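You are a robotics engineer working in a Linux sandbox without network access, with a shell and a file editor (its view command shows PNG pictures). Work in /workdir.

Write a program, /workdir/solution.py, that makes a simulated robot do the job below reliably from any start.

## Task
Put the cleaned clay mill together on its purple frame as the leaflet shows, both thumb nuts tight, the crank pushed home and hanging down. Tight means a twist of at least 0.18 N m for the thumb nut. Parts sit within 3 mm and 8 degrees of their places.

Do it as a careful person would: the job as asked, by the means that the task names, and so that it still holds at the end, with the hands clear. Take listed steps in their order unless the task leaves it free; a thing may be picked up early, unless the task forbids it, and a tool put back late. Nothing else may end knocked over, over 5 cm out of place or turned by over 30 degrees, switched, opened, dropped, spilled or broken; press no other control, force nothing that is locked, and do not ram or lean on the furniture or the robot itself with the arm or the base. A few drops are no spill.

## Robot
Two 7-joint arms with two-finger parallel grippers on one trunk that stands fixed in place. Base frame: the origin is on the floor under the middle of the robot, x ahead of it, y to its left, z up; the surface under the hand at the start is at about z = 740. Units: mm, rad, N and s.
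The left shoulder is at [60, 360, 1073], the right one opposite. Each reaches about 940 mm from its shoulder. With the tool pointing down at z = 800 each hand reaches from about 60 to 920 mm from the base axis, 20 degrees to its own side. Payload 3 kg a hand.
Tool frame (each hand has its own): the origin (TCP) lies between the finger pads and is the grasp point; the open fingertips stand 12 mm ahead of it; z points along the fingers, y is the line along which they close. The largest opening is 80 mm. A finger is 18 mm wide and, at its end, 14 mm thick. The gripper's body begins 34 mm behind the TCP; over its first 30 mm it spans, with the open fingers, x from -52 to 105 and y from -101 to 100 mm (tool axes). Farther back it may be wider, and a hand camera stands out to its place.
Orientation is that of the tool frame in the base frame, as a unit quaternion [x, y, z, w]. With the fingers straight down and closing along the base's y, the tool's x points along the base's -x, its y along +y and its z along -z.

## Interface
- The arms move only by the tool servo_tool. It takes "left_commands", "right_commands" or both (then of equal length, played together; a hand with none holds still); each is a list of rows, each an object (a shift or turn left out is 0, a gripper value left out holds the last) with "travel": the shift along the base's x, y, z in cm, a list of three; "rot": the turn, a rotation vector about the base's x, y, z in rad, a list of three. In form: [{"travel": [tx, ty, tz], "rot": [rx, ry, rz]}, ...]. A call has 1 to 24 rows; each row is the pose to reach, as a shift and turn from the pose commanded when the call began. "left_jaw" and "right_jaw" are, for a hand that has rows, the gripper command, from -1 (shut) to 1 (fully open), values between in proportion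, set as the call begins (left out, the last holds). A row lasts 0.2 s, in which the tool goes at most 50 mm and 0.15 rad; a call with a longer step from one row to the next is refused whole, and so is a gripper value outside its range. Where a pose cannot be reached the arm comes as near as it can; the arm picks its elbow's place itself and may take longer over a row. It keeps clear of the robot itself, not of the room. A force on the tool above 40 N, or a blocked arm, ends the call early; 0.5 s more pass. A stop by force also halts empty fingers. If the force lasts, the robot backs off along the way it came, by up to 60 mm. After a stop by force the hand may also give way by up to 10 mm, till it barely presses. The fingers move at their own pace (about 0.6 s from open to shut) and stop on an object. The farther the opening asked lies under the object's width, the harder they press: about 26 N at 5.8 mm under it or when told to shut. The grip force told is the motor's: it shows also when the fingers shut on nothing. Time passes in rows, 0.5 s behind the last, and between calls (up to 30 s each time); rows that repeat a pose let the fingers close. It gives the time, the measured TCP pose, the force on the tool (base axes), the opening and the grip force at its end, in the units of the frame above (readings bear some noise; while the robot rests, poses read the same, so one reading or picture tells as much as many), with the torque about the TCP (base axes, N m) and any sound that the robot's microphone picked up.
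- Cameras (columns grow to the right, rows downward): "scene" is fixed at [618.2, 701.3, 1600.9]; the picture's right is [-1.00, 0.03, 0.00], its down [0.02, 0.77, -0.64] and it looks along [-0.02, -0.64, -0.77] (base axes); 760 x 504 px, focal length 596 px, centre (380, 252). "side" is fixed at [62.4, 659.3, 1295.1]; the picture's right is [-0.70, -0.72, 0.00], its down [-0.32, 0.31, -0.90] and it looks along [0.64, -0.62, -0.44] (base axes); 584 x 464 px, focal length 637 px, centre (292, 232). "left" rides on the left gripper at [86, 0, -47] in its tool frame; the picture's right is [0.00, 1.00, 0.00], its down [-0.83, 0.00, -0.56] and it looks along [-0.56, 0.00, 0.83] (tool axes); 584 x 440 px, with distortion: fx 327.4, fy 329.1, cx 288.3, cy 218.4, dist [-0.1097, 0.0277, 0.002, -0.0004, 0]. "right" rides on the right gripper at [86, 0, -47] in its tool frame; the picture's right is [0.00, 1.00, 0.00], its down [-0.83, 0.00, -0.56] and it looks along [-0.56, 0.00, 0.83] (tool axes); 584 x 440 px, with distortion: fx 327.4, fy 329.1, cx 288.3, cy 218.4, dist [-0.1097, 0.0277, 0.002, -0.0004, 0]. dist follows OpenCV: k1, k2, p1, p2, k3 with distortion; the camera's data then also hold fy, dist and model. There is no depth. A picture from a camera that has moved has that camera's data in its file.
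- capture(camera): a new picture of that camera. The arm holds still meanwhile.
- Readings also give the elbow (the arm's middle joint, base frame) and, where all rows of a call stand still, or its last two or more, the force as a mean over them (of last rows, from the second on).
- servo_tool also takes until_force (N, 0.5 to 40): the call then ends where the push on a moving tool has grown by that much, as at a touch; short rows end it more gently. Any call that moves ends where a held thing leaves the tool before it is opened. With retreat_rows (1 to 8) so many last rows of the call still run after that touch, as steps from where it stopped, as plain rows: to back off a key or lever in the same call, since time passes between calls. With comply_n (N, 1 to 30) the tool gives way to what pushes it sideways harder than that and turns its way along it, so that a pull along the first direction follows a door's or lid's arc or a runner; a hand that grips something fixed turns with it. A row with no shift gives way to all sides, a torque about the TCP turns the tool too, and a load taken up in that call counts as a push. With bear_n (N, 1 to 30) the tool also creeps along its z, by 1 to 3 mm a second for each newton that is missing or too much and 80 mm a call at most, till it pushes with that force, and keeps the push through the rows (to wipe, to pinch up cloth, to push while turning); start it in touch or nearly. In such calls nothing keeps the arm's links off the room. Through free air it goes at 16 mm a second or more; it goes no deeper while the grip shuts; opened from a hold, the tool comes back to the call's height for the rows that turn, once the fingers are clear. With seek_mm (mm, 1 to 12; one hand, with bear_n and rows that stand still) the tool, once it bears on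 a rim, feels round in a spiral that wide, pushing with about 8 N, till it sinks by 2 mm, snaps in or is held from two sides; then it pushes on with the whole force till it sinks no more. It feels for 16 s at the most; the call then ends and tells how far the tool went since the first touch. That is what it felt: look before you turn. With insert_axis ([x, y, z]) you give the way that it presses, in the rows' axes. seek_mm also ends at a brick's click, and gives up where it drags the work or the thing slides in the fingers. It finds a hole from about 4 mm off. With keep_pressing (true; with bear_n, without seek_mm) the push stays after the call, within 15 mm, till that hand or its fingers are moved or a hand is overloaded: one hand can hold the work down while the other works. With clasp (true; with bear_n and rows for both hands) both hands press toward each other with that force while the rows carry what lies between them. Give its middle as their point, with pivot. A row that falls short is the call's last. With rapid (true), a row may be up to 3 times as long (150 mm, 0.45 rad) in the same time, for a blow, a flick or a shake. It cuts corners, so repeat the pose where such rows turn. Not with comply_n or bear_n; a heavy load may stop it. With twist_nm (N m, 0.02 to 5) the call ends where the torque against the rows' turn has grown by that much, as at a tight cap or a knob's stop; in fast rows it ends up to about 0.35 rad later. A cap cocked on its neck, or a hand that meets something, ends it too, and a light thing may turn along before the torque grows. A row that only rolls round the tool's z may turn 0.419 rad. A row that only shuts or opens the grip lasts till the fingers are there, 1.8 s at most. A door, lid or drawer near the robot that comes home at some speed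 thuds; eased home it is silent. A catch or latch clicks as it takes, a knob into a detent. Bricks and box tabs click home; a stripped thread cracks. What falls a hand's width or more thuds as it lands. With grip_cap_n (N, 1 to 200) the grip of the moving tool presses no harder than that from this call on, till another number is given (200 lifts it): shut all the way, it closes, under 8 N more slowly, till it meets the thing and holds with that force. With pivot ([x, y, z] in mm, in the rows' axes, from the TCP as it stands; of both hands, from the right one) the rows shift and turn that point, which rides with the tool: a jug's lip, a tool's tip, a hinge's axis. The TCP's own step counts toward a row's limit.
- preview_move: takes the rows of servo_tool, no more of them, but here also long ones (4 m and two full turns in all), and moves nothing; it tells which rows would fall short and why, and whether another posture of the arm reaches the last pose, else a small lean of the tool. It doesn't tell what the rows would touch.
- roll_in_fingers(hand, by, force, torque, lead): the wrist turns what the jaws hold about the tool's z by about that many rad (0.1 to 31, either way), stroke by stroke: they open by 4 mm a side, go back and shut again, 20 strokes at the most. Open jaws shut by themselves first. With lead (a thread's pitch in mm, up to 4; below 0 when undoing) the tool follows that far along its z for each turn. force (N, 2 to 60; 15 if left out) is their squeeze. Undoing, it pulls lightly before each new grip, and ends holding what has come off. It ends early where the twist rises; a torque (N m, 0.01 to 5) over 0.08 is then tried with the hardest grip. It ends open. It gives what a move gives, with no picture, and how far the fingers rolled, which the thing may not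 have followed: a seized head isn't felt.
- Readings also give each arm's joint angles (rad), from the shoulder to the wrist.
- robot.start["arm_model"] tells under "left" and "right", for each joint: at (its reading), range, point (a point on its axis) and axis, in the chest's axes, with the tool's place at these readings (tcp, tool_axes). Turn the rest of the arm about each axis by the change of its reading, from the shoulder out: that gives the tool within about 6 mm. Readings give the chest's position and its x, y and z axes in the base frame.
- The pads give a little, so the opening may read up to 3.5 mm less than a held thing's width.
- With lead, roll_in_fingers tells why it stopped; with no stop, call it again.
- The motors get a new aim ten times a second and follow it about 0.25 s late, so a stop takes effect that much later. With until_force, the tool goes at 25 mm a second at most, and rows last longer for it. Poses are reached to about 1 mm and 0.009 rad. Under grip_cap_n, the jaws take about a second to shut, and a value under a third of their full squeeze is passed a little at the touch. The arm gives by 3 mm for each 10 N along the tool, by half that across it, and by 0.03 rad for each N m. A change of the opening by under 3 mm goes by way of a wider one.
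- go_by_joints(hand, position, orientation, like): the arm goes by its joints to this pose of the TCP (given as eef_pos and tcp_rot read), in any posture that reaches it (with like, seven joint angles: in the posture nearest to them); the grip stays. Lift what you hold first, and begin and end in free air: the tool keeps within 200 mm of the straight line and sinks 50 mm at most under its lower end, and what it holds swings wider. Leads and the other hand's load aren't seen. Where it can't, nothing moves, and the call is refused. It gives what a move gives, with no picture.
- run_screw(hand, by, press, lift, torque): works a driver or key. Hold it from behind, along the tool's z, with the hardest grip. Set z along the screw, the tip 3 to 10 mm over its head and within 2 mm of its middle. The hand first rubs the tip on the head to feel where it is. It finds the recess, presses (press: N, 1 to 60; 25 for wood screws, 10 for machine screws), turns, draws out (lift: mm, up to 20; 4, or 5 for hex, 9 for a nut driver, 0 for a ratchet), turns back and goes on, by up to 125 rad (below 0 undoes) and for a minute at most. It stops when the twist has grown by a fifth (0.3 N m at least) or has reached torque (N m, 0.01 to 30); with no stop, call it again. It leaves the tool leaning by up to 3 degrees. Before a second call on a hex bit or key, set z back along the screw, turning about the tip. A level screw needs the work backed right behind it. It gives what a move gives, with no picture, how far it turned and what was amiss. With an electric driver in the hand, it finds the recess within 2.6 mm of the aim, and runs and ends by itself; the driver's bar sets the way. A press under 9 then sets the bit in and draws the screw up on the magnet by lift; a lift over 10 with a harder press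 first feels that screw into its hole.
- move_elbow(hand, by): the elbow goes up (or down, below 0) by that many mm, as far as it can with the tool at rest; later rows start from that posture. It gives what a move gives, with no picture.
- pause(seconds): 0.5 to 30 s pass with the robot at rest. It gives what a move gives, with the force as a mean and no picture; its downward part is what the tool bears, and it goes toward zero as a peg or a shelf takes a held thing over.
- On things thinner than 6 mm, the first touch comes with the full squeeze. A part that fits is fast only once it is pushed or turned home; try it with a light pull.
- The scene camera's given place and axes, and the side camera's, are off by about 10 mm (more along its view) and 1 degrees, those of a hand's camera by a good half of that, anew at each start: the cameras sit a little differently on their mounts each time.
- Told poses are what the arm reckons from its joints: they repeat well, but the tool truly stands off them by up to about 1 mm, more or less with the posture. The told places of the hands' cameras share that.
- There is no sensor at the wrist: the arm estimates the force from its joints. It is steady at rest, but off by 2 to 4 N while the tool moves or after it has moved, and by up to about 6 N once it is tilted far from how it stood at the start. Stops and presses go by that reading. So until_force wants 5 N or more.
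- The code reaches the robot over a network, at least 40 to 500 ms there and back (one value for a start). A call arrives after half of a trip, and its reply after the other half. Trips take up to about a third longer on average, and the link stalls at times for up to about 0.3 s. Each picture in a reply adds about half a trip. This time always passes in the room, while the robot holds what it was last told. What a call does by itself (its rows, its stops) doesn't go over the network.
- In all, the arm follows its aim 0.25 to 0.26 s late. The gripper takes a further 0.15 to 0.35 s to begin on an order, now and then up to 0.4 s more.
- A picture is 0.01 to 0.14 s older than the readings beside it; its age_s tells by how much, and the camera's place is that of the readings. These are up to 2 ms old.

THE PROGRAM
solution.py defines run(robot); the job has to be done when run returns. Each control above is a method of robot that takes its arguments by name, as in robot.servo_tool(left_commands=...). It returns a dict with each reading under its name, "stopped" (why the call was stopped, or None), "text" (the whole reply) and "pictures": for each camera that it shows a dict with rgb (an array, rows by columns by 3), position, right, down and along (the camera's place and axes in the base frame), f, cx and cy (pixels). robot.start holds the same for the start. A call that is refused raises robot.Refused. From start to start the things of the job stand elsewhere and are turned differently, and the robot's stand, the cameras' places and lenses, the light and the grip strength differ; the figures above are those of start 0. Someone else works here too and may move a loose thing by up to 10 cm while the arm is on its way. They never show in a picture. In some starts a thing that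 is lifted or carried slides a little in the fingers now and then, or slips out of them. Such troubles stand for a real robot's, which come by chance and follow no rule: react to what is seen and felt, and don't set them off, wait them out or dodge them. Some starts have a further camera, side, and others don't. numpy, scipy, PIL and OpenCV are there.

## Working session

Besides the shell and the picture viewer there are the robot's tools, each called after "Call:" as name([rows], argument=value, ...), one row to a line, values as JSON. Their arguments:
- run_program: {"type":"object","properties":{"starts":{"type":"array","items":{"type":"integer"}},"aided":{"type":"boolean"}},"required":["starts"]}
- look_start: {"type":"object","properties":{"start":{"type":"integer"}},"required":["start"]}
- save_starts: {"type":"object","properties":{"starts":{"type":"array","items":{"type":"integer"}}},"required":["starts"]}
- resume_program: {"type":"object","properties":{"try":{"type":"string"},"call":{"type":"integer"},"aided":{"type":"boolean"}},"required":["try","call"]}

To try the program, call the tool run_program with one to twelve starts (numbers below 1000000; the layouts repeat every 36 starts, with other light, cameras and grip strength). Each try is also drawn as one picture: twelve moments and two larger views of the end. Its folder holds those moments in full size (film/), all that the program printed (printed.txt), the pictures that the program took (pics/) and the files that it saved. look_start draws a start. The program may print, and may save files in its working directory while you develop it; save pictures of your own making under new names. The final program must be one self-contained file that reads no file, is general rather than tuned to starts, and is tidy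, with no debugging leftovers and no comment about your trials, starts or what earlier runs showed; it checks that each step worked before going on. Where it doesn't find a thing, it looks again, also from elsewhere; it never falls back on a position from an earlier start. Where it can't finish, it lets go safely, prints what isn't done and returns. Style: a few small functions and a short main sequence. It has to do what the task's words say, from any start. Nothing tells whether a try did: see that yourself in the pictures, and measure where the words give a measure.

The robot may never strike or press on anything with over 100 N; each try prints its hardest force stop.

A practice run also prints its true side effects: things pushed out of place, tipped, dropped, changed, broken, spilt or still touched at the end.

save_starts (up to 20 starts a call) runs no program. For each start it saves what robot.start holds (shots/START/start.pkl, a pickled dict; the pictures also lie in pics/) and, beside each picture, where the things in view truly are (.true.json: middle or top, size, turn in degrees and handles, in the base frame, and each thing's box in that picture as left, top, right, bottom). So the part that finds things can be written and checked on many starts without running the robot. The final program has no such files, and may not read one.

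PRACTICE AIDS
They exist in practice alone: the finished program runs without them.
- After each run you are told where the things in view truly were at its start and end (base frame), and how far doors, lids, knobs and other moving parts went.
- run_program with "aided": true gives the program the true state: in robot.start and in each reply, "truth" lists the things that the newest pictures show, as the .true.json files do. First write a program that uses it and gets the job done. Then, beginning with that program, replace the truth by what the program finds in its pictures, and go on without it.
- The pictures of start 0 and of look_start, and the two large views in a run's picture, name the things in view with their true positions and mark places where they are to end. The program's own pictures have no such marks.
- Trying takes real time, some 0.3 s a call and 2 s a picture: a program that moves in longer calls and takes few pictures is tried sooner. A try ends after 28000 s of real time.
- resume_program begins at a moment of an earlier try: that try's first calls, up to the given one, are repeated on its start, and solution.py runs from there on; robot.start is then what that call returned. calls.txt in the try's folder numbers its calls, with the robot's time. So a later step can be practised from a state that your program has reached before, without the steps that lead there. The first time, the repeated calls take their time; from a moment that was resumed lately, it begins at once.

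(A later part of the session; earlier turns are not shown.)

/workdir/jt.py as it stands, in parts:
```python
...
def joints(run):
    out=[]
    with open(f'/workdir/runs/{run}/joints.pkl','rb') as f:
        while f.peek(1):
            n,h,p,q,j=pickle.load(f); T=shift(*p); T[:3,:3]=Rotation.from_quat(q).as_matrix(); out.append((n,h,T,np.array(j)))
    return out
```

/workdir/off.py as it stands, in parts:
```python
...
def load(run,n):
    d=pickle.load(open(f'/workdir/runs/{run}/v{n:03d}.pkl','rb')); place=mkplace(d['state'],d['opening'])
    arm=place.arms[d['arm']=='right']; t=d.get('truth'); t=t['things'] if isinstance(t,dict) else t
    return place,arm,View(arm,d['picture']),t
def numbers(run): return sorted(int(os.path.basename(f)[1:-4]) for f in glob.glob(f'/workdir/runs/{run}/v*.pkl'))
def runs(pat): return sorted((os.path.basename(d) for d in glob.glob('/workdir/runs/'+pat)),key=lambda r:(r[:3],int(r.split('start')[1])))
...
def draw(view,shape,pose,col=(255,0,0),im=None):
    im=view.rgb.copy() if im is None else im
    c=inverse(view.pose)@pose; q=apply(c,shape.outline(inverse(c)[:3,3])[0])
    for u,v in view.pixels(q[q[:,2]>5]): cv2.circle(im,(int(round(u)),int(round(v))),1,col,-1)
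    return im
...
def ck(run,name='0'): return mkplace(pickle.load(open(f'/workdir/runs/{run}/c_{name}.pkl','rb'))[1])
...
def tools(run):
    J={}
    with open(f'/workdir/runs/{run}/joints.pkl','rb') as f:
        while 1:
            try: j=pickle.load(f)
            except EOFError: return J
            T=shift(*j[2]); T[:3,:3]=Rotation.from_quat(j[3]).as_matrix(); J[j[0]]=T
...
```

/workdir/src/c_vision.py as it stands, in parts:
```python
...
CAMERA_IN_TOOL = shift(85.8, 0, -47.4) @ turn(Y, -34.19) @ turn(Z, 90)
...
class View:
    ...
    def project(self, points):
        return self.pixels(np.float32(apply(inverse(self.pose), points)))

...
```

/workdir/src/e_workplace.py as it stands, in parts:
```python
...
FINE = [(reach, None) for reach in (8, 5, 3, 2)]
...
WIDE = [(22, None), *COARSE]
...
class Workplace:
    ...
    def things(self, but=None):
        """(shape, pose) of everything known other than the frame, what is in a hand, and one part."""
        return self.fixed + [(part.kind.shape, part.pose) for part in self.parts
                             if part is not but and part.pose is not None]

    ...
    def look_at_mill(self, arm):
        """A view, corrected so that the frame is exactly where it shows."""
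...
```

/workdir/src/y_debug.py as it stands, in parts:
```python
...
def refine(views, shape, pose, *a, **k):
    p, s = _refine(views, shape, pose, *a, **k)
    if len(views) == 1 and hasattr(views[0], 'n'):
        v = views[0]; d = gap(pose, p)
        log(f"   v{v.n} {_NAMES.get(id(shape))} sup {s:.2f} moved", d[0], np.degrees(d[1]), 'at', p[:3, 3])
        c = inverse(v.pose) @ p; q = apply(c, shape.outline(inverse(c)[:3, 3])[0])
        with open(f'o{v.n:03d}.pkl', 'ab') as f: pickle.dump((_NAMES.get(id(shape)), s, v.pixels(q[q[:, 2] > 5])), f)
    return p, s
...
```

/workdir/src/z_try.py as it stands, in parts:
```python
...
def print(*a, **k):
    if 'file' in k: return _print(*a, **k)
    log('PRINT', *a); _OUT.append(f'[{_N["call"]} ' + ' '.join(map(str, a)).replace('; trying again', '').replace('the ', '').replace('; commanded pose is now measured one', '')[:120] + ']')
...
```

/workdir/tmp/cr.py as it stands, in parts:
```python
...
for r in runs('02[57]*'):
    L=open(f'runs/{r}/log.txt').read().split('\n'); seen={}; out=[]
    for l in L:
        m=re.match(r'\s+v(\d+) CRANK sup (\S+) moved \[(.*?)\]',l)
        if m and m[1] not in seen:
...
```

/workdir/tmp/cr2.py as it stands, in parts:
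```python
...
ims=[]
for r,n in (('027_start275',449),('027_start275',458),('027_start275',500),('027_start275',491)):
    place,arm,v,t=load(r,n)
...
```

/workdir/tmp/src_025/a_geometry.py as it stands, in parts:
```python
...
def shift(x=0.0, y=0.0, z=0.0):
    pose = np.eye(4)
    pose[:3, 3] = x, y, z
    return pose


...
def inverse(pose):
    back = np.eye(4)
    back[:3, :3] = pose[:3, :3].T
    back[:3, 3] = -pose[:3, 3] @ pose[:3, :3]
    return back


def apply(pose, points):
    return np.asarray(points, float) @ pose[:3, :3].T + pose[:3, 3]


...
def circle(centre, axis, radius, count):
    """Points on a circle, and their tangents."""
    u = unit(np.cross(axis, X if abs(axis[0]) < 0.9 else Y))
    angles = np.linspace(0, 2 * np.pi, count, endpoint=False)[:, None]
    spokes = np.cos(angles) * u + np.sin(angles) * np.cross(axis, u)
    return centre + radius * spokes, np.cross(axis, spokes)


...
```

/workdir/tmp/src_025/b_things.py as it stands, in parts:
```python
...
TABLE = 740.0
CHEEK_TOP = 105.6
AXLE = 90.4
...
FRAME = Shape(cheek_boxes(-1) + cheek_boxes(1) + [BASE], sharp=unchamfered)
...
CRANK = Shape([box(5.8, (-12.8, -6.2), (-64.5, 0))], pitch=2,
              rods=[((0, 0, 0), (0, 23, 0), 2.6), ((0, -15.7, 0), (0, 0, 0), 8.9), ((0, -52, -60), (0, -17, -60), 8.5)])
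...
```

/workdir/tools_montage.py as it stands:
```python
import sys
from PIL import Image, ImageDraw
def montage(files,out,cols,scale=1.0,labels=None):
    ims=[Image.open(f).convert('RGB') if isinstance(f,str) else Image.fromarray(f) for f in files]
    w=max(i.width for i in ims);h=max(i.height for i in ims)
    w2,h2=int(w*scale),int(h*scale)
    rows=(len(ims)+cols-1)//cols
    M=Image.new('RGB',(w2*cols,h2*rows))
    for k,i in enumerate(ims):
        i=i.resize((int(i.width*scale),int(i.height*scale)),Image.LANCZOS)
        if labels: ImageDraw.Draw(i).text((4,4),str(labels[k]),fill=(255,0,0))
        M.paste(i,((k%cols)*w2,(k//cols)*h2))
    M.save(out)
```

View /workdir/tmp/a.png

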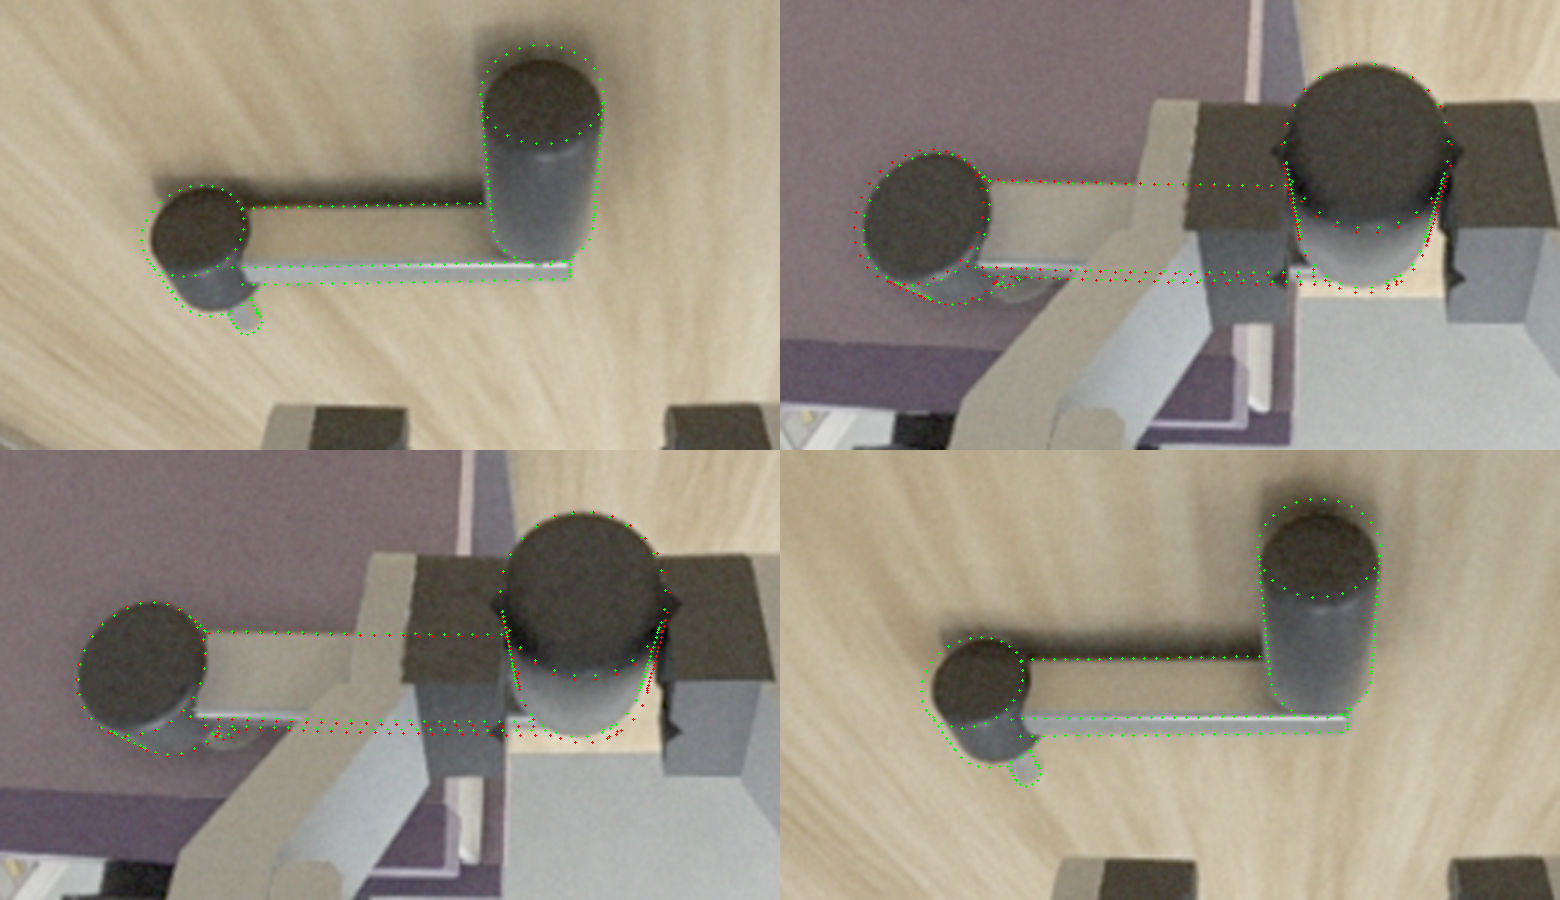

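```bash
cd /workdir; cat > tmp/cr3.py <<'E'
from off import *
import re
ims=[]
for r in runs('027*')+runs('025*')[:3]:
    L=open(f'runs/{r}/log.txt').read()
    ns=[n for n in dict.fromkeys(int(x) for x in re.findall(r'v(\d+) CRANK',L)) if f'v{n} FRAME' in L]
    if not ns: continue
    n=ns[0]; place,arm,v,t=load(r,n)
    arm.look=lambda v=v:v
    T=tools(r); k=max(c for c in T if c<n); arm.readings['right_eef_pos']=T[k][:3,3]; arm.readings['right_tcp_rot']=Rotation.from_matrix(T[k][:3,:3]).as_quat()
    v=place.look_at_mill(arm)
    c=v.project(apply(place.frame,[(-13.5,-98.8,AXLE)]))[0]; x0,y0=int(c[0]-40),int(c[1]-50); k=5
    im=cv2.resize(np.uint8(255*(v.rgb[y0:y0+80,x0:x0+80]/255.)**.6),None,fx=k,fy=k,interpolation=cv2.INTER_CUBIC)
    for rad in (2.6,6.7):
      for u,w in v.project(apply(place.frame,circle(np.array((-13.5,-98.8,AXLE)),Y,rad,16)[0])): cv2.circle(im,(int((u-x0+.5)*k),int((w-y0+.5)*k)),1,(255,0,0),-1)
    cv2.putText(im,r[9:],(5,18),0,.6,(255,255,255),2); ims.append(cv2.resize(im,(400,400)))
cv2.imwrite('tmp/a.png',np.vstack([np.hstack(ims[i:i+4]) for i in (0,4,8)])[...,::-1])
E
python - < tmp/cr3.py
```

```text
(no output)
```

View /workdir/tmp/a.png

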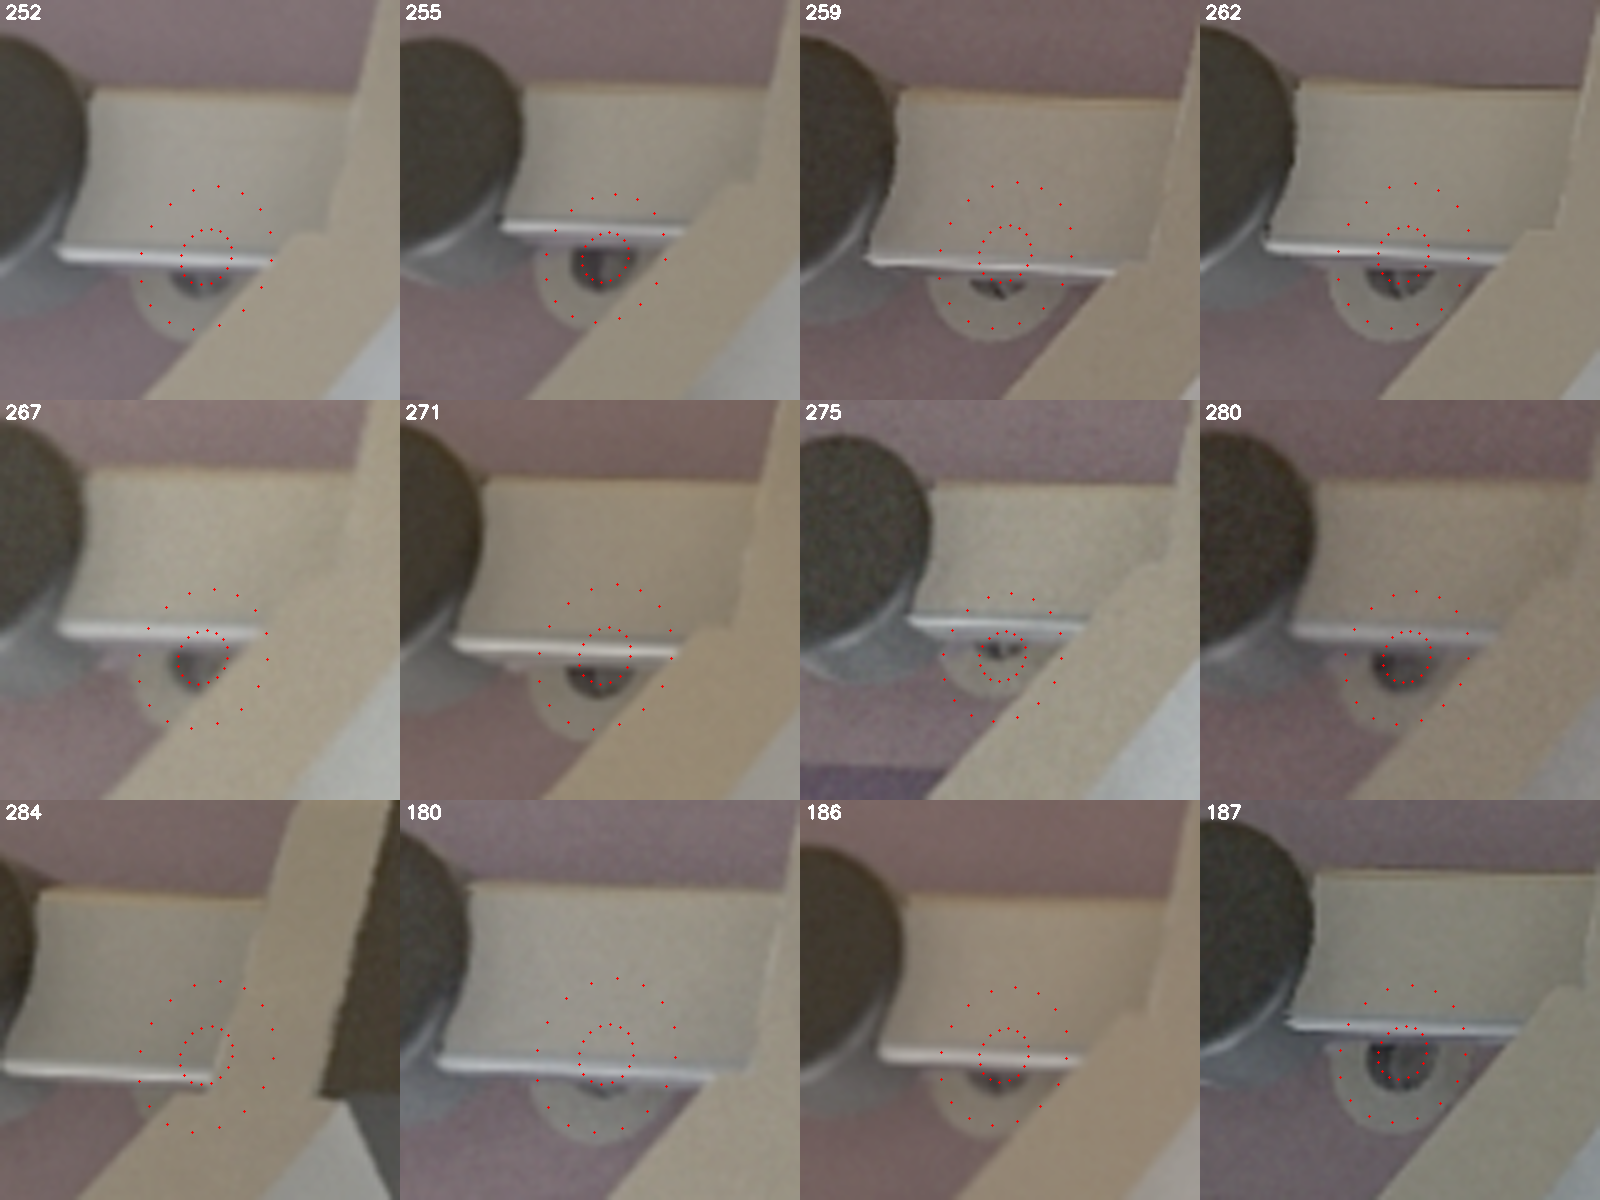

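```bash
cd /workdir && cat > tmp/cal.py <<'E'
from off import *
import re
for r in runs('02[2-7]*'):
    try: place=ck(r)
    except Exception: continue
    print(r[:3],r[9:],' | '.join(f"{a.mount[:3,3].round(1)} z{a.frame[2,3]-TABLE:.2f}" for a in place.arms),(place.arms[0].frame-place.arms[1].frame)[:2,3].round(1)) if max(abs(a.frame[2,3]-TABLE) for a in place.arms)>0.45 else 0
r='027_start275'; place=ck(r); ims=[]
for n in numbers(r):
    p,a,v,t=load(r,n)
    if a.name=='right' and (22<=n<=28 or n in(456,458)):
        v.arm=place.arms[1]; im=draw(v,FRAME,v.arm.frame); cv2.putText(im,str(n),(5,18),0,.6,(255,255,255),2); ims.append(im)
ims+=[ims[0]*0]*(-len(ims)%3)
cv2.imwrite('tmp/a.png',np.vstack([np.hstack(ims[i:i+3]) for i in range(0,len(ims),3)])[...,::-1])
E
python - < tmp/cal.py
```

```text
022 144 [1.8 1.1 9.6] z-0.40 | [-7.5 -7.2 -0.2] z0.55 [-0.5 -1.2]
022 145 [ 1.1 -1.8  1.7] z0.51 | [6.1 6.6 5.3] z0.09 [-0.5 -0.1]
022 146 [-3.5  1.   5.8] z0.57 | [3.6 7.1 0.3] z0.28 [0.4 0.5]
022 149 [ 1.5  3.4 -0.1] z-0.13 | [ 1.1 -1.5 -0.8] z-0.65 [ 0.1 -0.8]
022 151 [  5.1  -0.6 -13.3] z-0.47 | [-3.2 -4.6 -2.9] z-0.18 [-0.3 -0.4]
025 180 [-0.2  1.9  5. ] z-0.38 | [-7.5  1.2 14.2] z-1.04 [ 0.3 -1.4]
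025 186 [ 0.  -2.4  1.3] z0.74 | [-1.7 -2.1 -2.3] z0.11 [-0.5  0. ]
025 187 [ 3.3  4.4 -7.5] z0.48 | [-6.4 -1.1 -4.9] z-0.10 [-0.7 -0.7]
026 226 [-5.8  0.4 10.5] z0.56 | [-5.6  2.9  0.6] z0.15 [ 0.7 -1.1]
026 229 [-0.7 -4.3 -8.7] z0.46 | [ 2.2 -0.2  7.1] z0.21 [-0.2 -0.2]
026 238 [ -8.7   1.8 -13.4] z0.23 | [ 2.4 -0.4  2.5] z0.51 [0.3 0.5]
027 267 [-3.  -4.1 -0.7] z0.58 | [-3.2  4.5  1.1] z0.08 [-0.2  0.1]
027 275 [6.2 0.7 2.2] z0.63 | [ -2.3   0.9 -11.5] z0.88 [-0.2  0.7]
```

View /workdir/tmp/a.png

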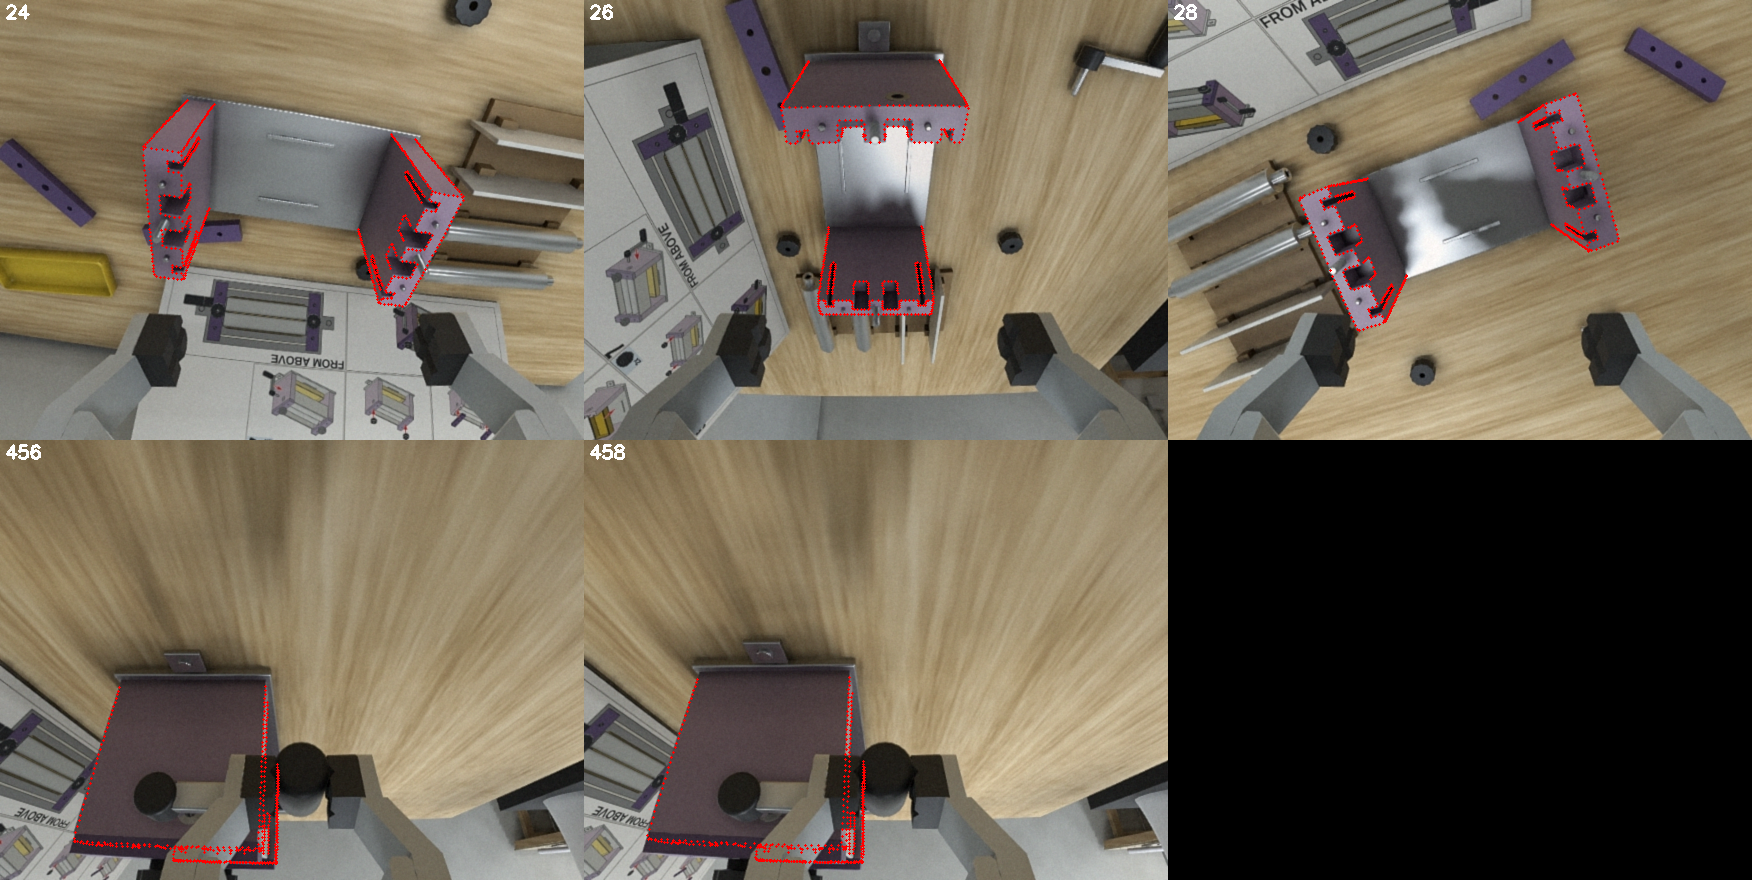

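```bash
cd /workdir && cat > tmp/mill.py <<'E'
from off import *
import re,collections
R=collections.defaultdict(list)
for r in runs('027*')+runs('025*')+runs('026*'):
    L=open(f'runs/{r}/log.txt').read(); T=tools(r); done=set()
    for n in dict.fromkeys(int(x) for x in re.findall(r'v(\d+) FRAME',L)):
        place,arm,v,t=load(r,n)
        h=place.holder
        if h is None: continue
        key=h.part.kind.name+('' if h is arm else '-w')
        if key in done: continue
        done.add(key)
        tool=v.tool if h is arm else T[max(c for c in T if c<n and abs(T[c][2,3]-v.tool[2,3])>3)]
        screens=place.things()+[(s,tool@p) for s,p in h.loads]
        out=[]
        for sp in ((0.7,0.7,0.3,.03,.03,.3),(1,1,1,.03,.03,.3),(1.5,1.5,1.5,.03,.03,.3)):
            p,s=max((refine([v],FRAME,arm.frame,sp,st,screens,about=arm.frame@shift(z=CHEEK_TOP)) for st in (FINE[1:],WIDE)),key=lambda o:o[1])
            q=apply(inverse(arm.frame),(tool@h.held)[:3,3])
            out.append(np.r_[apply(p,q)-apply(arm.frame,q),s])
        R[key].append(out)
        if key=='crank' or abs(out[2]-out[0]).max()>0.6: print(r[9:],key,*[o.round(2) for o in out])
for k,v in R.items():
    v=np.array(v); print(k,'mean',v.mean(0).round(2).tolist(),'sd',v.std(0)[:,:3].round(2).tolist())
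E
python - < tmp/mill.py
```

```text
252 crank [-0.1  0.4 -0.5  0.9] [-0.1  0.4 -0.7  0.9] [-0.1  0.4 -0.7  0.9]
255 crank [-0.2  0.2 -0.1  0.9] [-0.3  0.3 -0.1  1. ] [-0.3  0.5 -0.2  0.9]
259 crank [-0.5  0.2 -0.7  1. ] [-0.5  0.2 -0.7  1. ] [-0.5  0.1 -0.7  1. ]
262 crank [ 0.  -0.2 -0.6  1. ] [ 0.  -0.2 -0.7  1. ] [ 0.  -0.2 -0.7  1. ]
267 crank [-1.2  1.1 -0.   0.9] [-1.1  1.1 -0.1  0.9] [-1.1  1.1 -0.1  0.9]
271 nut [ 0.3  0.1 -0.2  0.8] [ 0.1 -0.  -1.2  0.8] [-0.  -0.1 -1.5  0.8]
271 crank [-0.3 -0.1 -0.5  0.9] [-0.3 -0.1 -0.7  0.9] [-0.3 -0.1 -0.8  0.9]
275 cover [-1.   0.2 -0.1  0.7] [-1.1  0.2 -2.5  0.8] [-1.1  0.2 -2.7  0.8]
275 nut [0.7 1.1 0.  0.6] [0.7 1.1 0.2 0.6] [0.9 1.3 4.9 0.8]
275 crank [-0.2 -1.   0.   0.8] [-0.2 -1.2  0.2  0.7] [-0.3 -1.2  0.4  0.8]
280 crank [-0.   0.4 -0.1  0.9] [-0.   0.5 -0.2  0.9] [-0.   0.5 -0.2  0.9]
284 nut [ 0.1 -0.  -0.2  0.8] [ 0.4 -0.1 -0.9  0.8] [ 0.5  0.  -1.3  0.8]
284 crank [-0.4  0.  -0.   0.9] [-0.4  0.  -0.   0.9] [-0.4 -0.  -0.   0.9]
180 crank [-1.9  0.9  0.3  0.9] [-1.9  0.9  0.4  0.9] [-1.8  0.9  0.4  0.9]
186 crank [ 0.1 -0.  -0.7  0.8] [ 0.1  0.  -0.8  0.9] [ 0.1  0.1 -0.9  0.9]
187 crank [-1.3  0.5  0.1  1. ] [-1.3  0.5  0.2  1. ] [-1.3  0.5  0.2  1. ]
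189 crank [-0.3  0.2 -0.4  0.8] [-0.3  0.2 -0.6  0.8] [-0.3  0.2 -0.6  0.8]
192 nut [1.2 1.  0.1 0.9] [1.4 1.  0.8 0.9] [1.5 1.  1.  0.9]
192 crank [ 0.1 -0.2 -0.5  0.8] [ 0.1 -0.1 -0.6  0.9] [ 0.  -0.  -0.6  0.9]
199 crank [-0.7  0.2  0.3  0.9] [-0.7  0.2  0.3  0.8] [-0.7  0.2  0.4  0.8]
208 nut [-0.3  0.7  0.1  0.8] [-0.4  0.7  0.5  0.8] [-0.4  0.7  0.8  0.8]
208 crank [-0.4  0.5 -0.1  1. ] [-0.4  0.6 -0.1  1. ] [-0.4  0.6 -0.1  1. ]
211 nut [ 0.4  0.4 -0.1  0.6] [0.2 0.9 0.6 0.8] [-0.6  0.9  2.8  0.7]
211 crank [-0.5  0.1 -0.5  0.9] [-0.5  0.1 -0.6  0.9] [-0.5  0.1 -0.6  0.9]
213 nut [-1.7  1.4  0.1  0.7] [-1.8  1.5  0.6  0.7] [-1.8  1.5  1.8  0.7]
213 crank [-0.7  0.2 -0.3  0.8] [-0.7  0.2 -0.5  0.8] [-0.7  0.2 -0.5  0.8]
215 crank [ 0.6  0.2 -0.5  0.8] [ 0.6  0.2 -0.7  0.9] [ 0.6  0.2 -0.7  0.9]
217 crank [-0.8  0.6 -0.2  0.9] [-0.8  0.6 -0.3  0.9] [-0.8  0.6 -0.3  0.9]
220 crank [-0.2  0.5 -0.3  0.9] [-0.2  0.5 -0.3  0.9] [-0.2  0.5 -0.3  0.9]
226 crank [-0.6  0.1 -0.4  0.9] [-0.6  0.1 -0.7  0.9] [-0.6  0.1 -0.7  0.9]
229 crank [-0.3  0.3 -0.1  0.9] [-0.3  0.3 -0.1  0.9] [-0.3  0.3 -0.1  0.9]
232 crank [-0.3  0.4 -0.   0.9] [-0.3  0.5 -0.   0.9] [-0.3  0.5 -0.   0.9]
238 cover [ 0.5 -0.1 -0.2  0.9] [ 0.4 -0.2 -0.7  0.9] [ 0.3 -0.2 -0.8  0.9]
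238 crank [ 0.1  0.  -0.5  0.9] [ 0.1  0.  -0.6  0.9] [ 0.1  0.1 -0.7  0.9]
tray mean [[-0.08, -0.07, -0.35, 0.85], [-0.09, -0.07, -0.4, 0.84], [-0.09, -0.07, -0.41, 0.84]] sd [[0.3, 0.37, 0.18], [0.31, 0.37, 0.21], [0.31, 0.37, 0.21]]
roller mean [[0.07, -0.05, -0.17, 0.84], [0.06, -0.06, -0.25, 0.85], [0.06, -0.06, -0.26, 0.85]] sd [[0.29, 0.26, 0.19], [0.29, 0.26, 0.26], [0.29, 0.26, 0.27]]
scraper mean [[-0.01, -0.15, -0.16, 0.86], [-0.02, -0.16, -0.18, 0.86], [-0.02, -0.16, -0.18, 0.86]] sd [[0.29, 0.34, 0.16], [0.3, 0.34, 0.19], [0.3, 0.34, 0.19]]
scraper-w mean [[-0.13, 0.15, -0.12, 0.84], [-0.12, 0.16, -0.17, 0.84], [-0.13, 0.16, -0.17, 0.84]] sd [[0.38, 0.54, 0.32], [0.4, 0.53, 0.44], [0.41, 0.53, 0.45]]
cover mean [[0.08, 0.12, -0.07, 0.81], [0.09, 0.14, -0.28, 0.82], [0.09, 0.13, -0.32, 0.81]] sd [[0.46, 0.3, 0.07], [0.48, 0.3, 0.5], [0.49, 0.32, 0.54]]
nut mean [[0.16, 0.2, -0.04, 0.79], [0.17, 0.23, -0.07, 0.8], [0.15, 0.25, 0.22, 0.8]] sd [[0.6, 0.53, 0.08], [0.63, 0.57, 0.44], [0.67, 0.58, 1.26]]
crank mean [[-0.41, 0.22, -0.24, 0.89], [-0.4, 0.24, -0.32, 0.9], [-0.4, 0.25, -0.32, 0.91]] sd [[0.5, 0.38, 0.28], [0.49, 0.41, 0.36], [0.48, 0.43, 0.39]]
```

```bash
cd /workdir && cat > tmp/mill2.py <<'E'
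from off import *
import re,collections
np.set_printoptions(precision=2)
r='027_start275'; L=open(f'runs/{r}/log.txt').read(); base=ck(r)
for n in [24,26,28]+list(dict.fromkeys(int(x) for x in re.findall(r'v(\d+) FRAME',L))):
    place,arm,v,t=load(r,n)
    if arm.name!='right': continue
    screens=place.things()+[(s,v.tool@p) for s,p in arm.loads]
    v.arm=arm=base.arms[1]
    p,s=refine([v],FRAME,arm.frame,(3,3,3,1,1,1),WIDE,screens,about=v.pose)
    d=inverse(v.pose)@arm.frame@inverse(p)@v.pose
    print(n,'%.2f'%s,d[:3,3],np.degrees(Rotation.from_matrix(d[:3,:3]).as_rotvec()),v.focal,v.centre)
ims=[load(r,n)[2].rgb[280:] for n in (24,28,446)]
cv2.imwrite('tmp/a.png',np.vstack(ims)[...,::-1])
E
python - < tmp/mill2.py
```

```text
24 0.83 [ 0.25  0.46 -0.02] [ 0.09 -0.05 -0.03] [327.4 329.1] [288.3 218.4]
26 0.89 [-0.16  0.25 -0.41] [0.08 0.   0.01] [327.4 329.1] [288.3 218.4]
28 0.90 [-0.84 -0.03  0.11] [-0.03  0.19  0.03] [327.4 329.1] [288.3 218.4]
64 0.88 [-0.33  0.62 -0.28] [0.07 0.01 0.06] [327.4 329.1] [288.3 218.4]
66 0.83 [-0.47  0.65 -0.38] [0.06 0.09 0.09] [327.4 329.1] [288.3 218.4]
73 0.86 [-0.15  0.26 -0.07] [ 0.09 -0.05 -0.01] [327.4 329.1] [288.3 218.4]
128 0.85 [ 1.97  1.17 -0.49] [-0.02 -0.12 -0.11] [327.4 329.1] [288.3 218.4]
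131 0.84 [ 1.67  1.36 -0.34] [ 0.02 -0.08 -0.08] [327.4 329.1] [288.3 218.4]
135 0.82 [ 1.59  1.37 -0.26] [ 0.02 -0.05 -0.11] [327.4 329.1] [288.3 218.4]
228 0.80 [ 1.37  1.18 -0.06] [-0.34  0.02 -0.19] [327.4 329.1] [288.3 218.4]
231 0.70 [ 1.96  1.28 -0.08] [-0.31 -0.07 -0.2 ] [327.4 329.1] [288.3 218.4]
234 0.68 [ 2.1   1.28 -0.25] [-0.3  -0.08 -0.19] [327.4 329.1] [288.3 218.4]
238 0.52 [ 2.43 -0.05  0.98] [ 0.06 -0.15 -0.15] [327.4 329.1] [288.3 218.4]
256 0.82 [-0.32  2.69 -1.52] [0.01 0.04 0.07] [327.4 329.1] [288.3 218.4]
258 0.87 [-0.37  2.57 -1.45] [0.02 0.09 0.1 ] [327.4 329.1] [288.3 218.4]
266 0.83 [-0.39  2.26 -2.23] [-0.11  0.12  0.03] [327.4 329.1] [288.3 218.4]
290 0.86 [ 0.43  0.96 -2.27] [-0.09  0.12 -0.03] [327.4 329.1] [288.3 218.4]
292 0.94 [ 0.56  0.9  -1.74] [0.11 0.09 0.03] [327.4 329.1] [288.3 218.4]
300 0.81 [ 1.84 -2.93  4.97] [ 0.13 -0.19 -0.12] [327.4 329.1] [288.3 218.4]
405 0.79 [ 0.76  1.86 -0.  ] [ 0.53 -0.01 -0.26] [327.4 329.1] [288.3 218.4]
407 0.76 [1.18 2.   0.48] [ 0.66 -0.08 -0.27] [327.4 329.1] [288.3 218.4]
446 0.77 [ 1.97 -2.63  4.61] [ 0.18 -0.24 -0.13] [327.4 329.1] [288.3 218.4]
456 0.94 [-0.85 -5.09  4.44] [-0.04  0.16 -0.37] [327.4 329.1] [288.3 218.4]
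458 0.93 [-0.55 -5.43  4.46] [-0.03  0.11 -0.34] [327.4 329.1] [288.3 218.4]
466 0.95 [-0.8  -5.12  4.52] [ 0.01  0.16 -0.32] [327.4 329.1] [288.3 218.4]
468 0.94 [-0.19 -5.18  4.67] [-0.04  0.04 -0.34] [327.4 329.1] [288.3 218.4]
476 0.93 [-0.63 -5.    4.58] [ 0.04  0.12 -0.33] [327.4 329.1] [288.3 218.4]
478 0.95 [-0.45 -5.04  4.5 ] [-0.    0.06 -0.31] [327.4 329.1] [288.3 218.4]
498 0.95 [-0.72 -5.17  4.51] [-0.04  0.14 -0.36] [327.4 329.1] [288.3 218.4]
500 0.94 [-0.5  -5.52  4.55] [-0.06  0.04 -0.38] [327.4 329.1] [288.3 218.4]
513 0.84 [ 1.98 -2.8   5.24] [ 0.24 -0.17 -0.16] [327.4 329.1] [288.3 218.4]
516 0.89 [-0.61 -2.7   5.57] [ 0.09  0.19 -0.01] [327.4 329.1] [288.3 218.4]
```

```bash
cd /workdir && cat > tmp/mill3.py <<'E'
from off import *
import re,collections
np.set_printoptions(precision=2)
def J(run):
    out={}
    with open(f'/workdir/runs/{run}/joints.pkl','rb') as f:
        while 1:
            try: j=pickle.load(f)
            except EOFError: return out
            out[j[0]]=j
r='027_start275'; L=open(f'runs/{r}/log.txt').read(); base=ck(r); j=J(r)
for n in [24,26,28]+list(dict.fromkeys(int(x) for x in re.findall(r'v(\d+) FRAME',L))):
    place,arm,v,t=load(r,n)
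    if arm.name!='right': continue
    k=max(c for c in j if c<n and j[c][1]=='right'); d=pickle.load(open(f'/workdir/runs/{r}/v{n:03d}.pkl','rb'))['picture']
    print(n,j[k][2],np.array(j[k][2])-(v.told@inverse(CAMERA_IN_TOOL))[:3,3],np.array(j[k][4]),d.get('age_s'))
E
python - < tmp/mill3.py
```

```text
24 [659.8, -9.1, 963.1] [-0.32  0.67  0.37] [ 0.38  0.55  0.18  1.58 -0.12  1.01  0.42] 0.016
26 [701.9, -69.5, 973.5] [-0.75 -0.17  0.01] [ 0.06  0.59  0.43  1.55 -0.17  1.01 -1.06] 0.023
28 [684.4, 4.5, 973.1] [-0.5  -0.05 -0.  ] [ 0.23  0.56  0.42  1.65 -0.77  0.85 -1.74] 0.04
64 [705.1, 13.0, 823.0] [-0.63  0.29  0.08] [0.3  0.86 0.22 1.51 0.41 0.63 1.68] 0.028
66 [705.1, 14.6, 809.4] [-0.68  0.37  0.2 ] [0.3  0.89 0.22 1.49 0.41 0.61 1.68] 0.018
73 [661.0, -8.3, 942.9] [-0.67  0.2   0.18] [ 0.28  0.6   0.31  1.58 -0.22  0.99  0.48] 0.037
128 [523.9, -60.9, 983.9] [-0.33  0.23 -0.29] [-1.08 -0.21  1.62  2.54 -0.36 -0.01  0.71] 0.015
131 [523.9, -60.9, 983.9] [-0.43  0.33 -0.3 ] [-1.08 -0.21  1.62  2.54 -0.36 -0.01  0.71] 0.042
135 [523.9, -60.9, 983.9] [-0.43  0.44 -0.3 ] [-1.08 -0.21  1.62  2.54 -0.36 -0.01  0.71] 0.043
228 [439.3, -59.9, 983.9] [-0.32  0.56  0.06] [-1.81  0.21  2.41  2.62 -1.38  0.32  1.57] 0.019
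231 [439.3, -59.9, 983.9] [-0.42  0.56  0.06] [-1.81  0.21  2.41  2.62 -1.38  0.32  1.57] 0.046
234 [439.3, -59.9, 983.9] [-0.42  0.56  0.06] [-1.81  0.21  2.41  2.62 -1.38  0.32  1.57] 0.039
238 [439.3, -59.9, 983.9] [-0.42  0.56  0.06] [-1.81  0.21  2.41  2.62 -1.38  0.32  1.57] 0.037
256 [703.8, 86.5, 900.1] [-0.32  0.25  0.03] [-1.97 -1.16  2.16  1.12  0.89  1.17  0.28] 0.042
258 [703.5, 87.3, 888.5] [-0.45  0.03 -0.25] [-1.97 -1.18  2.16  1.13  0.9   1.14  0.28] 0.026
266 [661.3, 79.0, 994.1] [-0.58  0.05  0.12] [-2.05 -0.83  2.42  1.22  0.53  1.27  0.22] 0.034
290 [704.0, -88.0, 899.5] [-0.44  0.35  0.54] [-2.06 -0.9   2.24  1.54  0.76  1.09 -0.01] 0.016
292 [704.1, -88.9, 885.4] [-0.85  0.36 -0.08] [-2.06 -0.92  2.25  1.54  0.78  1.07 -0.01] 0.043
300 [659.6, -95.9, 993.5] [-0.59  0.09  0.28] [-2.1  -0.5   2.41  1.73  0.37  1.05  0.01] 0.021
405 [702.7, -88.7, 900.5] [-0.35 -0.29  0.53] [-1.92 -1.09  1.97  1.52  1.04  1.23 -0.1 ] 0.018
407 [703.7, -89.3, 886.2] [-0.28  0.04  0.27] [-1.93 -1.1   1.99  1.52  1.05  1.22 -0.1 ] 0.045
446 [659.6, -97.0, 1006.3] [-0.65 -0.03 -0.04] [-2.17 -0.45  2.5   1.73  0.31  1.05  0.05] 0.023
456 [630.2, -186.5, 839.5] [-0.58  0.25 -0.  ] [-2.12 -0.69  2.3   2.02  1.19  0.92 -2.14] 0.035
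458 [630.7, -174.1, 839.7] [-0.55 -0.03  0.15] [-2.11 -0.69  2.31  2.01  1.2   0.91 -2.11] 0.042
466 [629.6, -186.9, 840.0] [-0.73  0.23  0.07] [-2.11 -0.7   2.29  2.02  1.2   0.93 -2.14] 0.03
468 [629.7, -173.0, 839.8] [-0.74  0.23  0.23] [-2.09 -0.7   2.29  2.01  1.2   0.92 -2.12] 0.03
476 [630.5, -186.5, 839.5] [-0.63  0.06  0.15] [-2.1  -0.71  2.27  2.    1.2   0.95 -2.13] 0.025
478 [630.5, -172.4, 840.1] [-0.79  0.18  0.35] [-2.08 -0.72  2.27  2.    1.2   0.95 -2.1 ] 0.042
498 [630.2, -186.4, 840.2] [-0.55  0.33 -0.01] [-2.12 -0.69  2.3   2.02  1.2   0.93 -2.14] 0.04
500 [630.4, -173.2, 840.3] [-0.49 -0.1  -0.17] [-2.1  -0.7   2.3   2.01  1.2   0.92 -2.11] 0.024
513 [659.2, -107.6, 972.9] [-0.69  0.32  0.22] [-1.85 -0.7   2.06  1.75  0.69  1.1  -0.19] 0.034
516 [682.1, -138.5, 973.3] [-0.46  0.39 -0.01] [-2.2  -0.53  2.44  1.73  0.41  1.02 -0.95] 0.048
```

```bash
cd /workdir && cat >> off.py <<'E'
def joints(run):
    out={}
    with open(f'/workdir/runs/{run}/joints.pkl','rb') as f:
        while 1:
            try: j=pickle.load(f)
            except EOFError: return out
            out[j[0]]=j
E
cat > tmp/flip.py <<'E'
from off import *
for r in runs('02[2-7]*'):
    try: j=joints(r)
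    except Exception: continue
    s=''
    for h in ('left','right'):
        c=np.array([k for k in j if j[k][1]==h and j[k][4] is not None]); A=np.array([j[k][4] for k in c])
        for idx,lim in ((2,1.2),(4,1.9)):
            b=abs(A[:,idx])>lim; e=np.flatnonzero(np.diff(np.r_[0,b,0]))
            for u,w in e.reshape(-1,2): s+=f' {h[0]}{idx+1}:{c[u]}-{c[w-1]}({abs(A[u:w,idx]).max():.1f})'
    if s: print(r[:3],r[9:],s)
E
python - < tmp/flip.py; grep -h go_by_joints runs/02*/log.txt | cut -c1-330 | head -5
```

```text
022 123  r3:170-170(1.4)
022 137  r3:301-301(1.6) r3:303-303(1.5)
022 151  r3:183-183(1.3)
#1014 t2150 r go_by_joints {'hand': 'right', 'position': [480.0, -300.0, 1040.0], 'orientation': [-0.3420201433256687, 0.9396926207859084, 2.094269368838496e-17, 5.753957801139251e-17], 'like': [0.20877707152119435, -0.33614081709191673, -0.06521234553939993, 2.5138102972384466, -0.02613626456113091, 0.9634666165929486, -0.53564
#614 t1635 r go_by_joints {'hand': 'right', 'position': [480.0, -300.0, 1040.0], 'orientation': [-0.3420201433256687, 0.9396926207859084, 2.094269368838496e-17, 5.753957801139251e-17], 'like': [0.06820818518929274, -0.3361687318718776, 0.07080338778062394, 2.513737873360493, 0.028341670150343008, 0.9634220501307845, -0.578786186
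#396 t1032 l go_by_joints {'hand': 'left', 'position': [480.0, 300.0, 1040.0], 'orientation': [0.3420201433256687, 0.9396926207859084, -2.094269368838496e-17, 5.753957801139251e-17], 'like': [0.12340136653751684, -0.33479743539405, 0.018529593333422096, 2.513787672790391, 0.007488531974469496, 0.9625082425695118, -0.561750008119Traceback (most recent call last):
  File "<stdin>", line 9, in <module>
IndexError: too many indices for array: array is 1-dimensional, but 2 were indexed
```

```bash
cd /workdir && sed -i 's/        for idx,lim in ((2,1.2),(4,1.9)):/        for idx,lim in ((2,1.2),(4,1.9)) if len(c) else ():/' tmp/flip.py && python - < tmp/flip.py; grep go_by_joints runs/02*/log.txt | sed 's/{.hand.*like/ like/' | cut -c1-400 | head -5; ./lg.sh 027_start275 224 256 150
```

```text
022 123  r3:170-170(1.4)
022 137  r3:301-301(1.6) r3:303-303(1.5)
022 151  r3:183-183(1.3)
025 186  r3:182-195(1.6)
025 199  r3:117-130(1.3)
025 215  r3:134-363(2.7)
026 217  l3:262-262(1.3) r3:212-225(1.3)
026 220  l3:460-460(1.2)
026 226  l3:318-401(2.7)
026 229  r3:381-381(1.2) r3:400-901(2.9)
026 232  l3:263-401(2.7) r3:652-652(1.5) r3:654-655(1.5) r3:679-679(1.2)
026 238  r3:239-252(1.7) r3:872-872(1.3)
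027 255  l3:344-383(1.4)
027 259  r3:179-462(2.8)
027 262  r3:294-294(1.6) r3:296-297(1.6) r3:319-330(1.3)
027 264  l3:150-150(1.4) l3:317-368(1.4) l5:293-368(2.9)
027 267  r3:173-186(1.3)
027 275  r3:126-518(2.9)
027 284  r3:151-151(1.2)
runs/021_start123/log.txt:#1014 t2150 r go_by_joints  like': [0.20877707152119435, -0.33614081709191673, -0.06521234553939993, 2.5138102972384466, -0.02613626456113091, 0.9634666165929486, -0.5356434781544741]} -> [479.6, -300.1, 1040.4] F [-0.1, 1.7, -0.9] M [-0.13, -0.08, 0.21] o 16.7 36.9 
runs/026_start217/log.txt:#614 t1635 r go_by_joints  like': [0.06820818518929274, -0.3361687318718776, 0.07080338778062394, 2.513737873360493, 0.028341670150343008, 0.9634220501307845, -0.5787861868435179]} -> [479.6, -300.4, 1040.3] F [1.7, 0.5, 0.3] M [0.02, 0.27, -0.29] o 38.0 0.1 
runs/026_start220/log.txt:#396 t1032 l go_by_joints  like': [0.12340136653751684, -0.33479743539405, 0.018529593333422096, 2.513787672790391, 0.007488531974469496, 0.9625082425695118, -0.561750008119947]} -> [480.0, 299.9, 1039.8] F [0.5, 0.0, 0.0] M [0.0, -0.07, -0.05] o 55.9 0.1 
#224 t557 r 11r [-130.6 -327. 120.3] -> [399.3 -470.0 1049.8] o 56.2 0.1
#225 t562 l 21r [130.6 48.7 40.2] -> [662.8 16.6 906.2] o 3.5 33.4
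#226 t565 r 12r [40. 409.8 -65.6] {jaw: 1.0} -> [439.3 -59.9 983.9] o 80.0 0.0
#229 t568 l 4r [-0.2 2.9 -14.6] -> [662.3 19.4 891.6] o 3.5 33.2
#232 t570 l 2r [-0.2 -0.1 0.6] -> [662.2 19.4 891.5] o 3.5 33.1
#235 t572 l 2r [-0. -0. 0.] -> [662.2 19.4 891.5] o 3.5 32.5
#236 t577 l 22r [0. -0. -7.5] {uf: 14} -> [662.0 19.0 884.8] o 3.5 33.1
#239 t581 l 11r [0. -0. -27.5] {uf: 8} -> [662.3 19.6 857.3] o 3.5 33.1
#240 t582 l 5r [0. 0. 0.] {jaw: -0.72} -> [661.8 18.7 857.1] o 11.3 0.1
#241 t584 l 7r [-0.1 4. 51.9] -> [661.9 22.9 908.7] o 11.3 0.0
#242 t585 r move_elbow {hand: right by: 100} -> [439.5 -60.1 983.9] o 80.0 0.2 {right OOR: row 1}
#243 t588 r 12r [-39.5 -409.9 66.1] -> [400.3 -469.4 1050.1] o 80.0 0.0
#244 t593 l 19r [-1.4 -15.9 56.8] {jaw: 1.0} -> [660.3 7.1 965.9] o 79.6 0.1
 v245 SCRAPER sup 0.99 moved [0.22 0.38 -0.83] [0.25 -0.3 -0.02] at [663.68 0.14 822.65]
===== 5 call 245 cpu 176
#246 t597 l 15r [-260.5 462.8 84.2] -> [399.6 469.6 1049.4] o 79.6 0.0
#247 t599 r move_elbow {hand: right by: 100} -> [400.3 -469.3 1050.7] o 80.0 0.0
#248 t603 r 14r [353.4 220.5 -241.3] {jaw: -0.18} -> [753.9 -250.2 809.4] o 32.8 0.1
 v249 COVER sup 0.77 moved [-2.08 0.19 -0.02] [-0. -0. -0.92] at [756.76 -243.68 744.99]
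#250 t604 r 2r [-1.3 1.4 -9.9] -> [752.6 -248.9 800.1] o 32.8 0.0
#251 t607 r 11r [4. 4. -44.8] {uf: 8.0} -> [756.5 -244.9 755.0] o 32.8 0.0
#252 t609 r 5r [0. 0. 0.] {jaw: -1.0} -> [756.5 -244.8 755.0] o 21.1 33.0
#253 t610 r 5r [0. 0. 30.] -> [756.6 -244.8 784.9] o 21.1 33.2
 v254 COVER sup 0.90 moved [0.89 1.08 -2.8] [-0.01 0.16 -0.32] at [757.71 -243.44 771.92]
#255 t619 r 20r [-52.2 331.1 115.3] -> [703.8 86.5 900.1] o 21.1 33.1
 v256 COVER sup 0.95 moved [1.2 0.1 -5.64] [0.03 0.66 -0.4] at [706.26 86.36 884.92]
```

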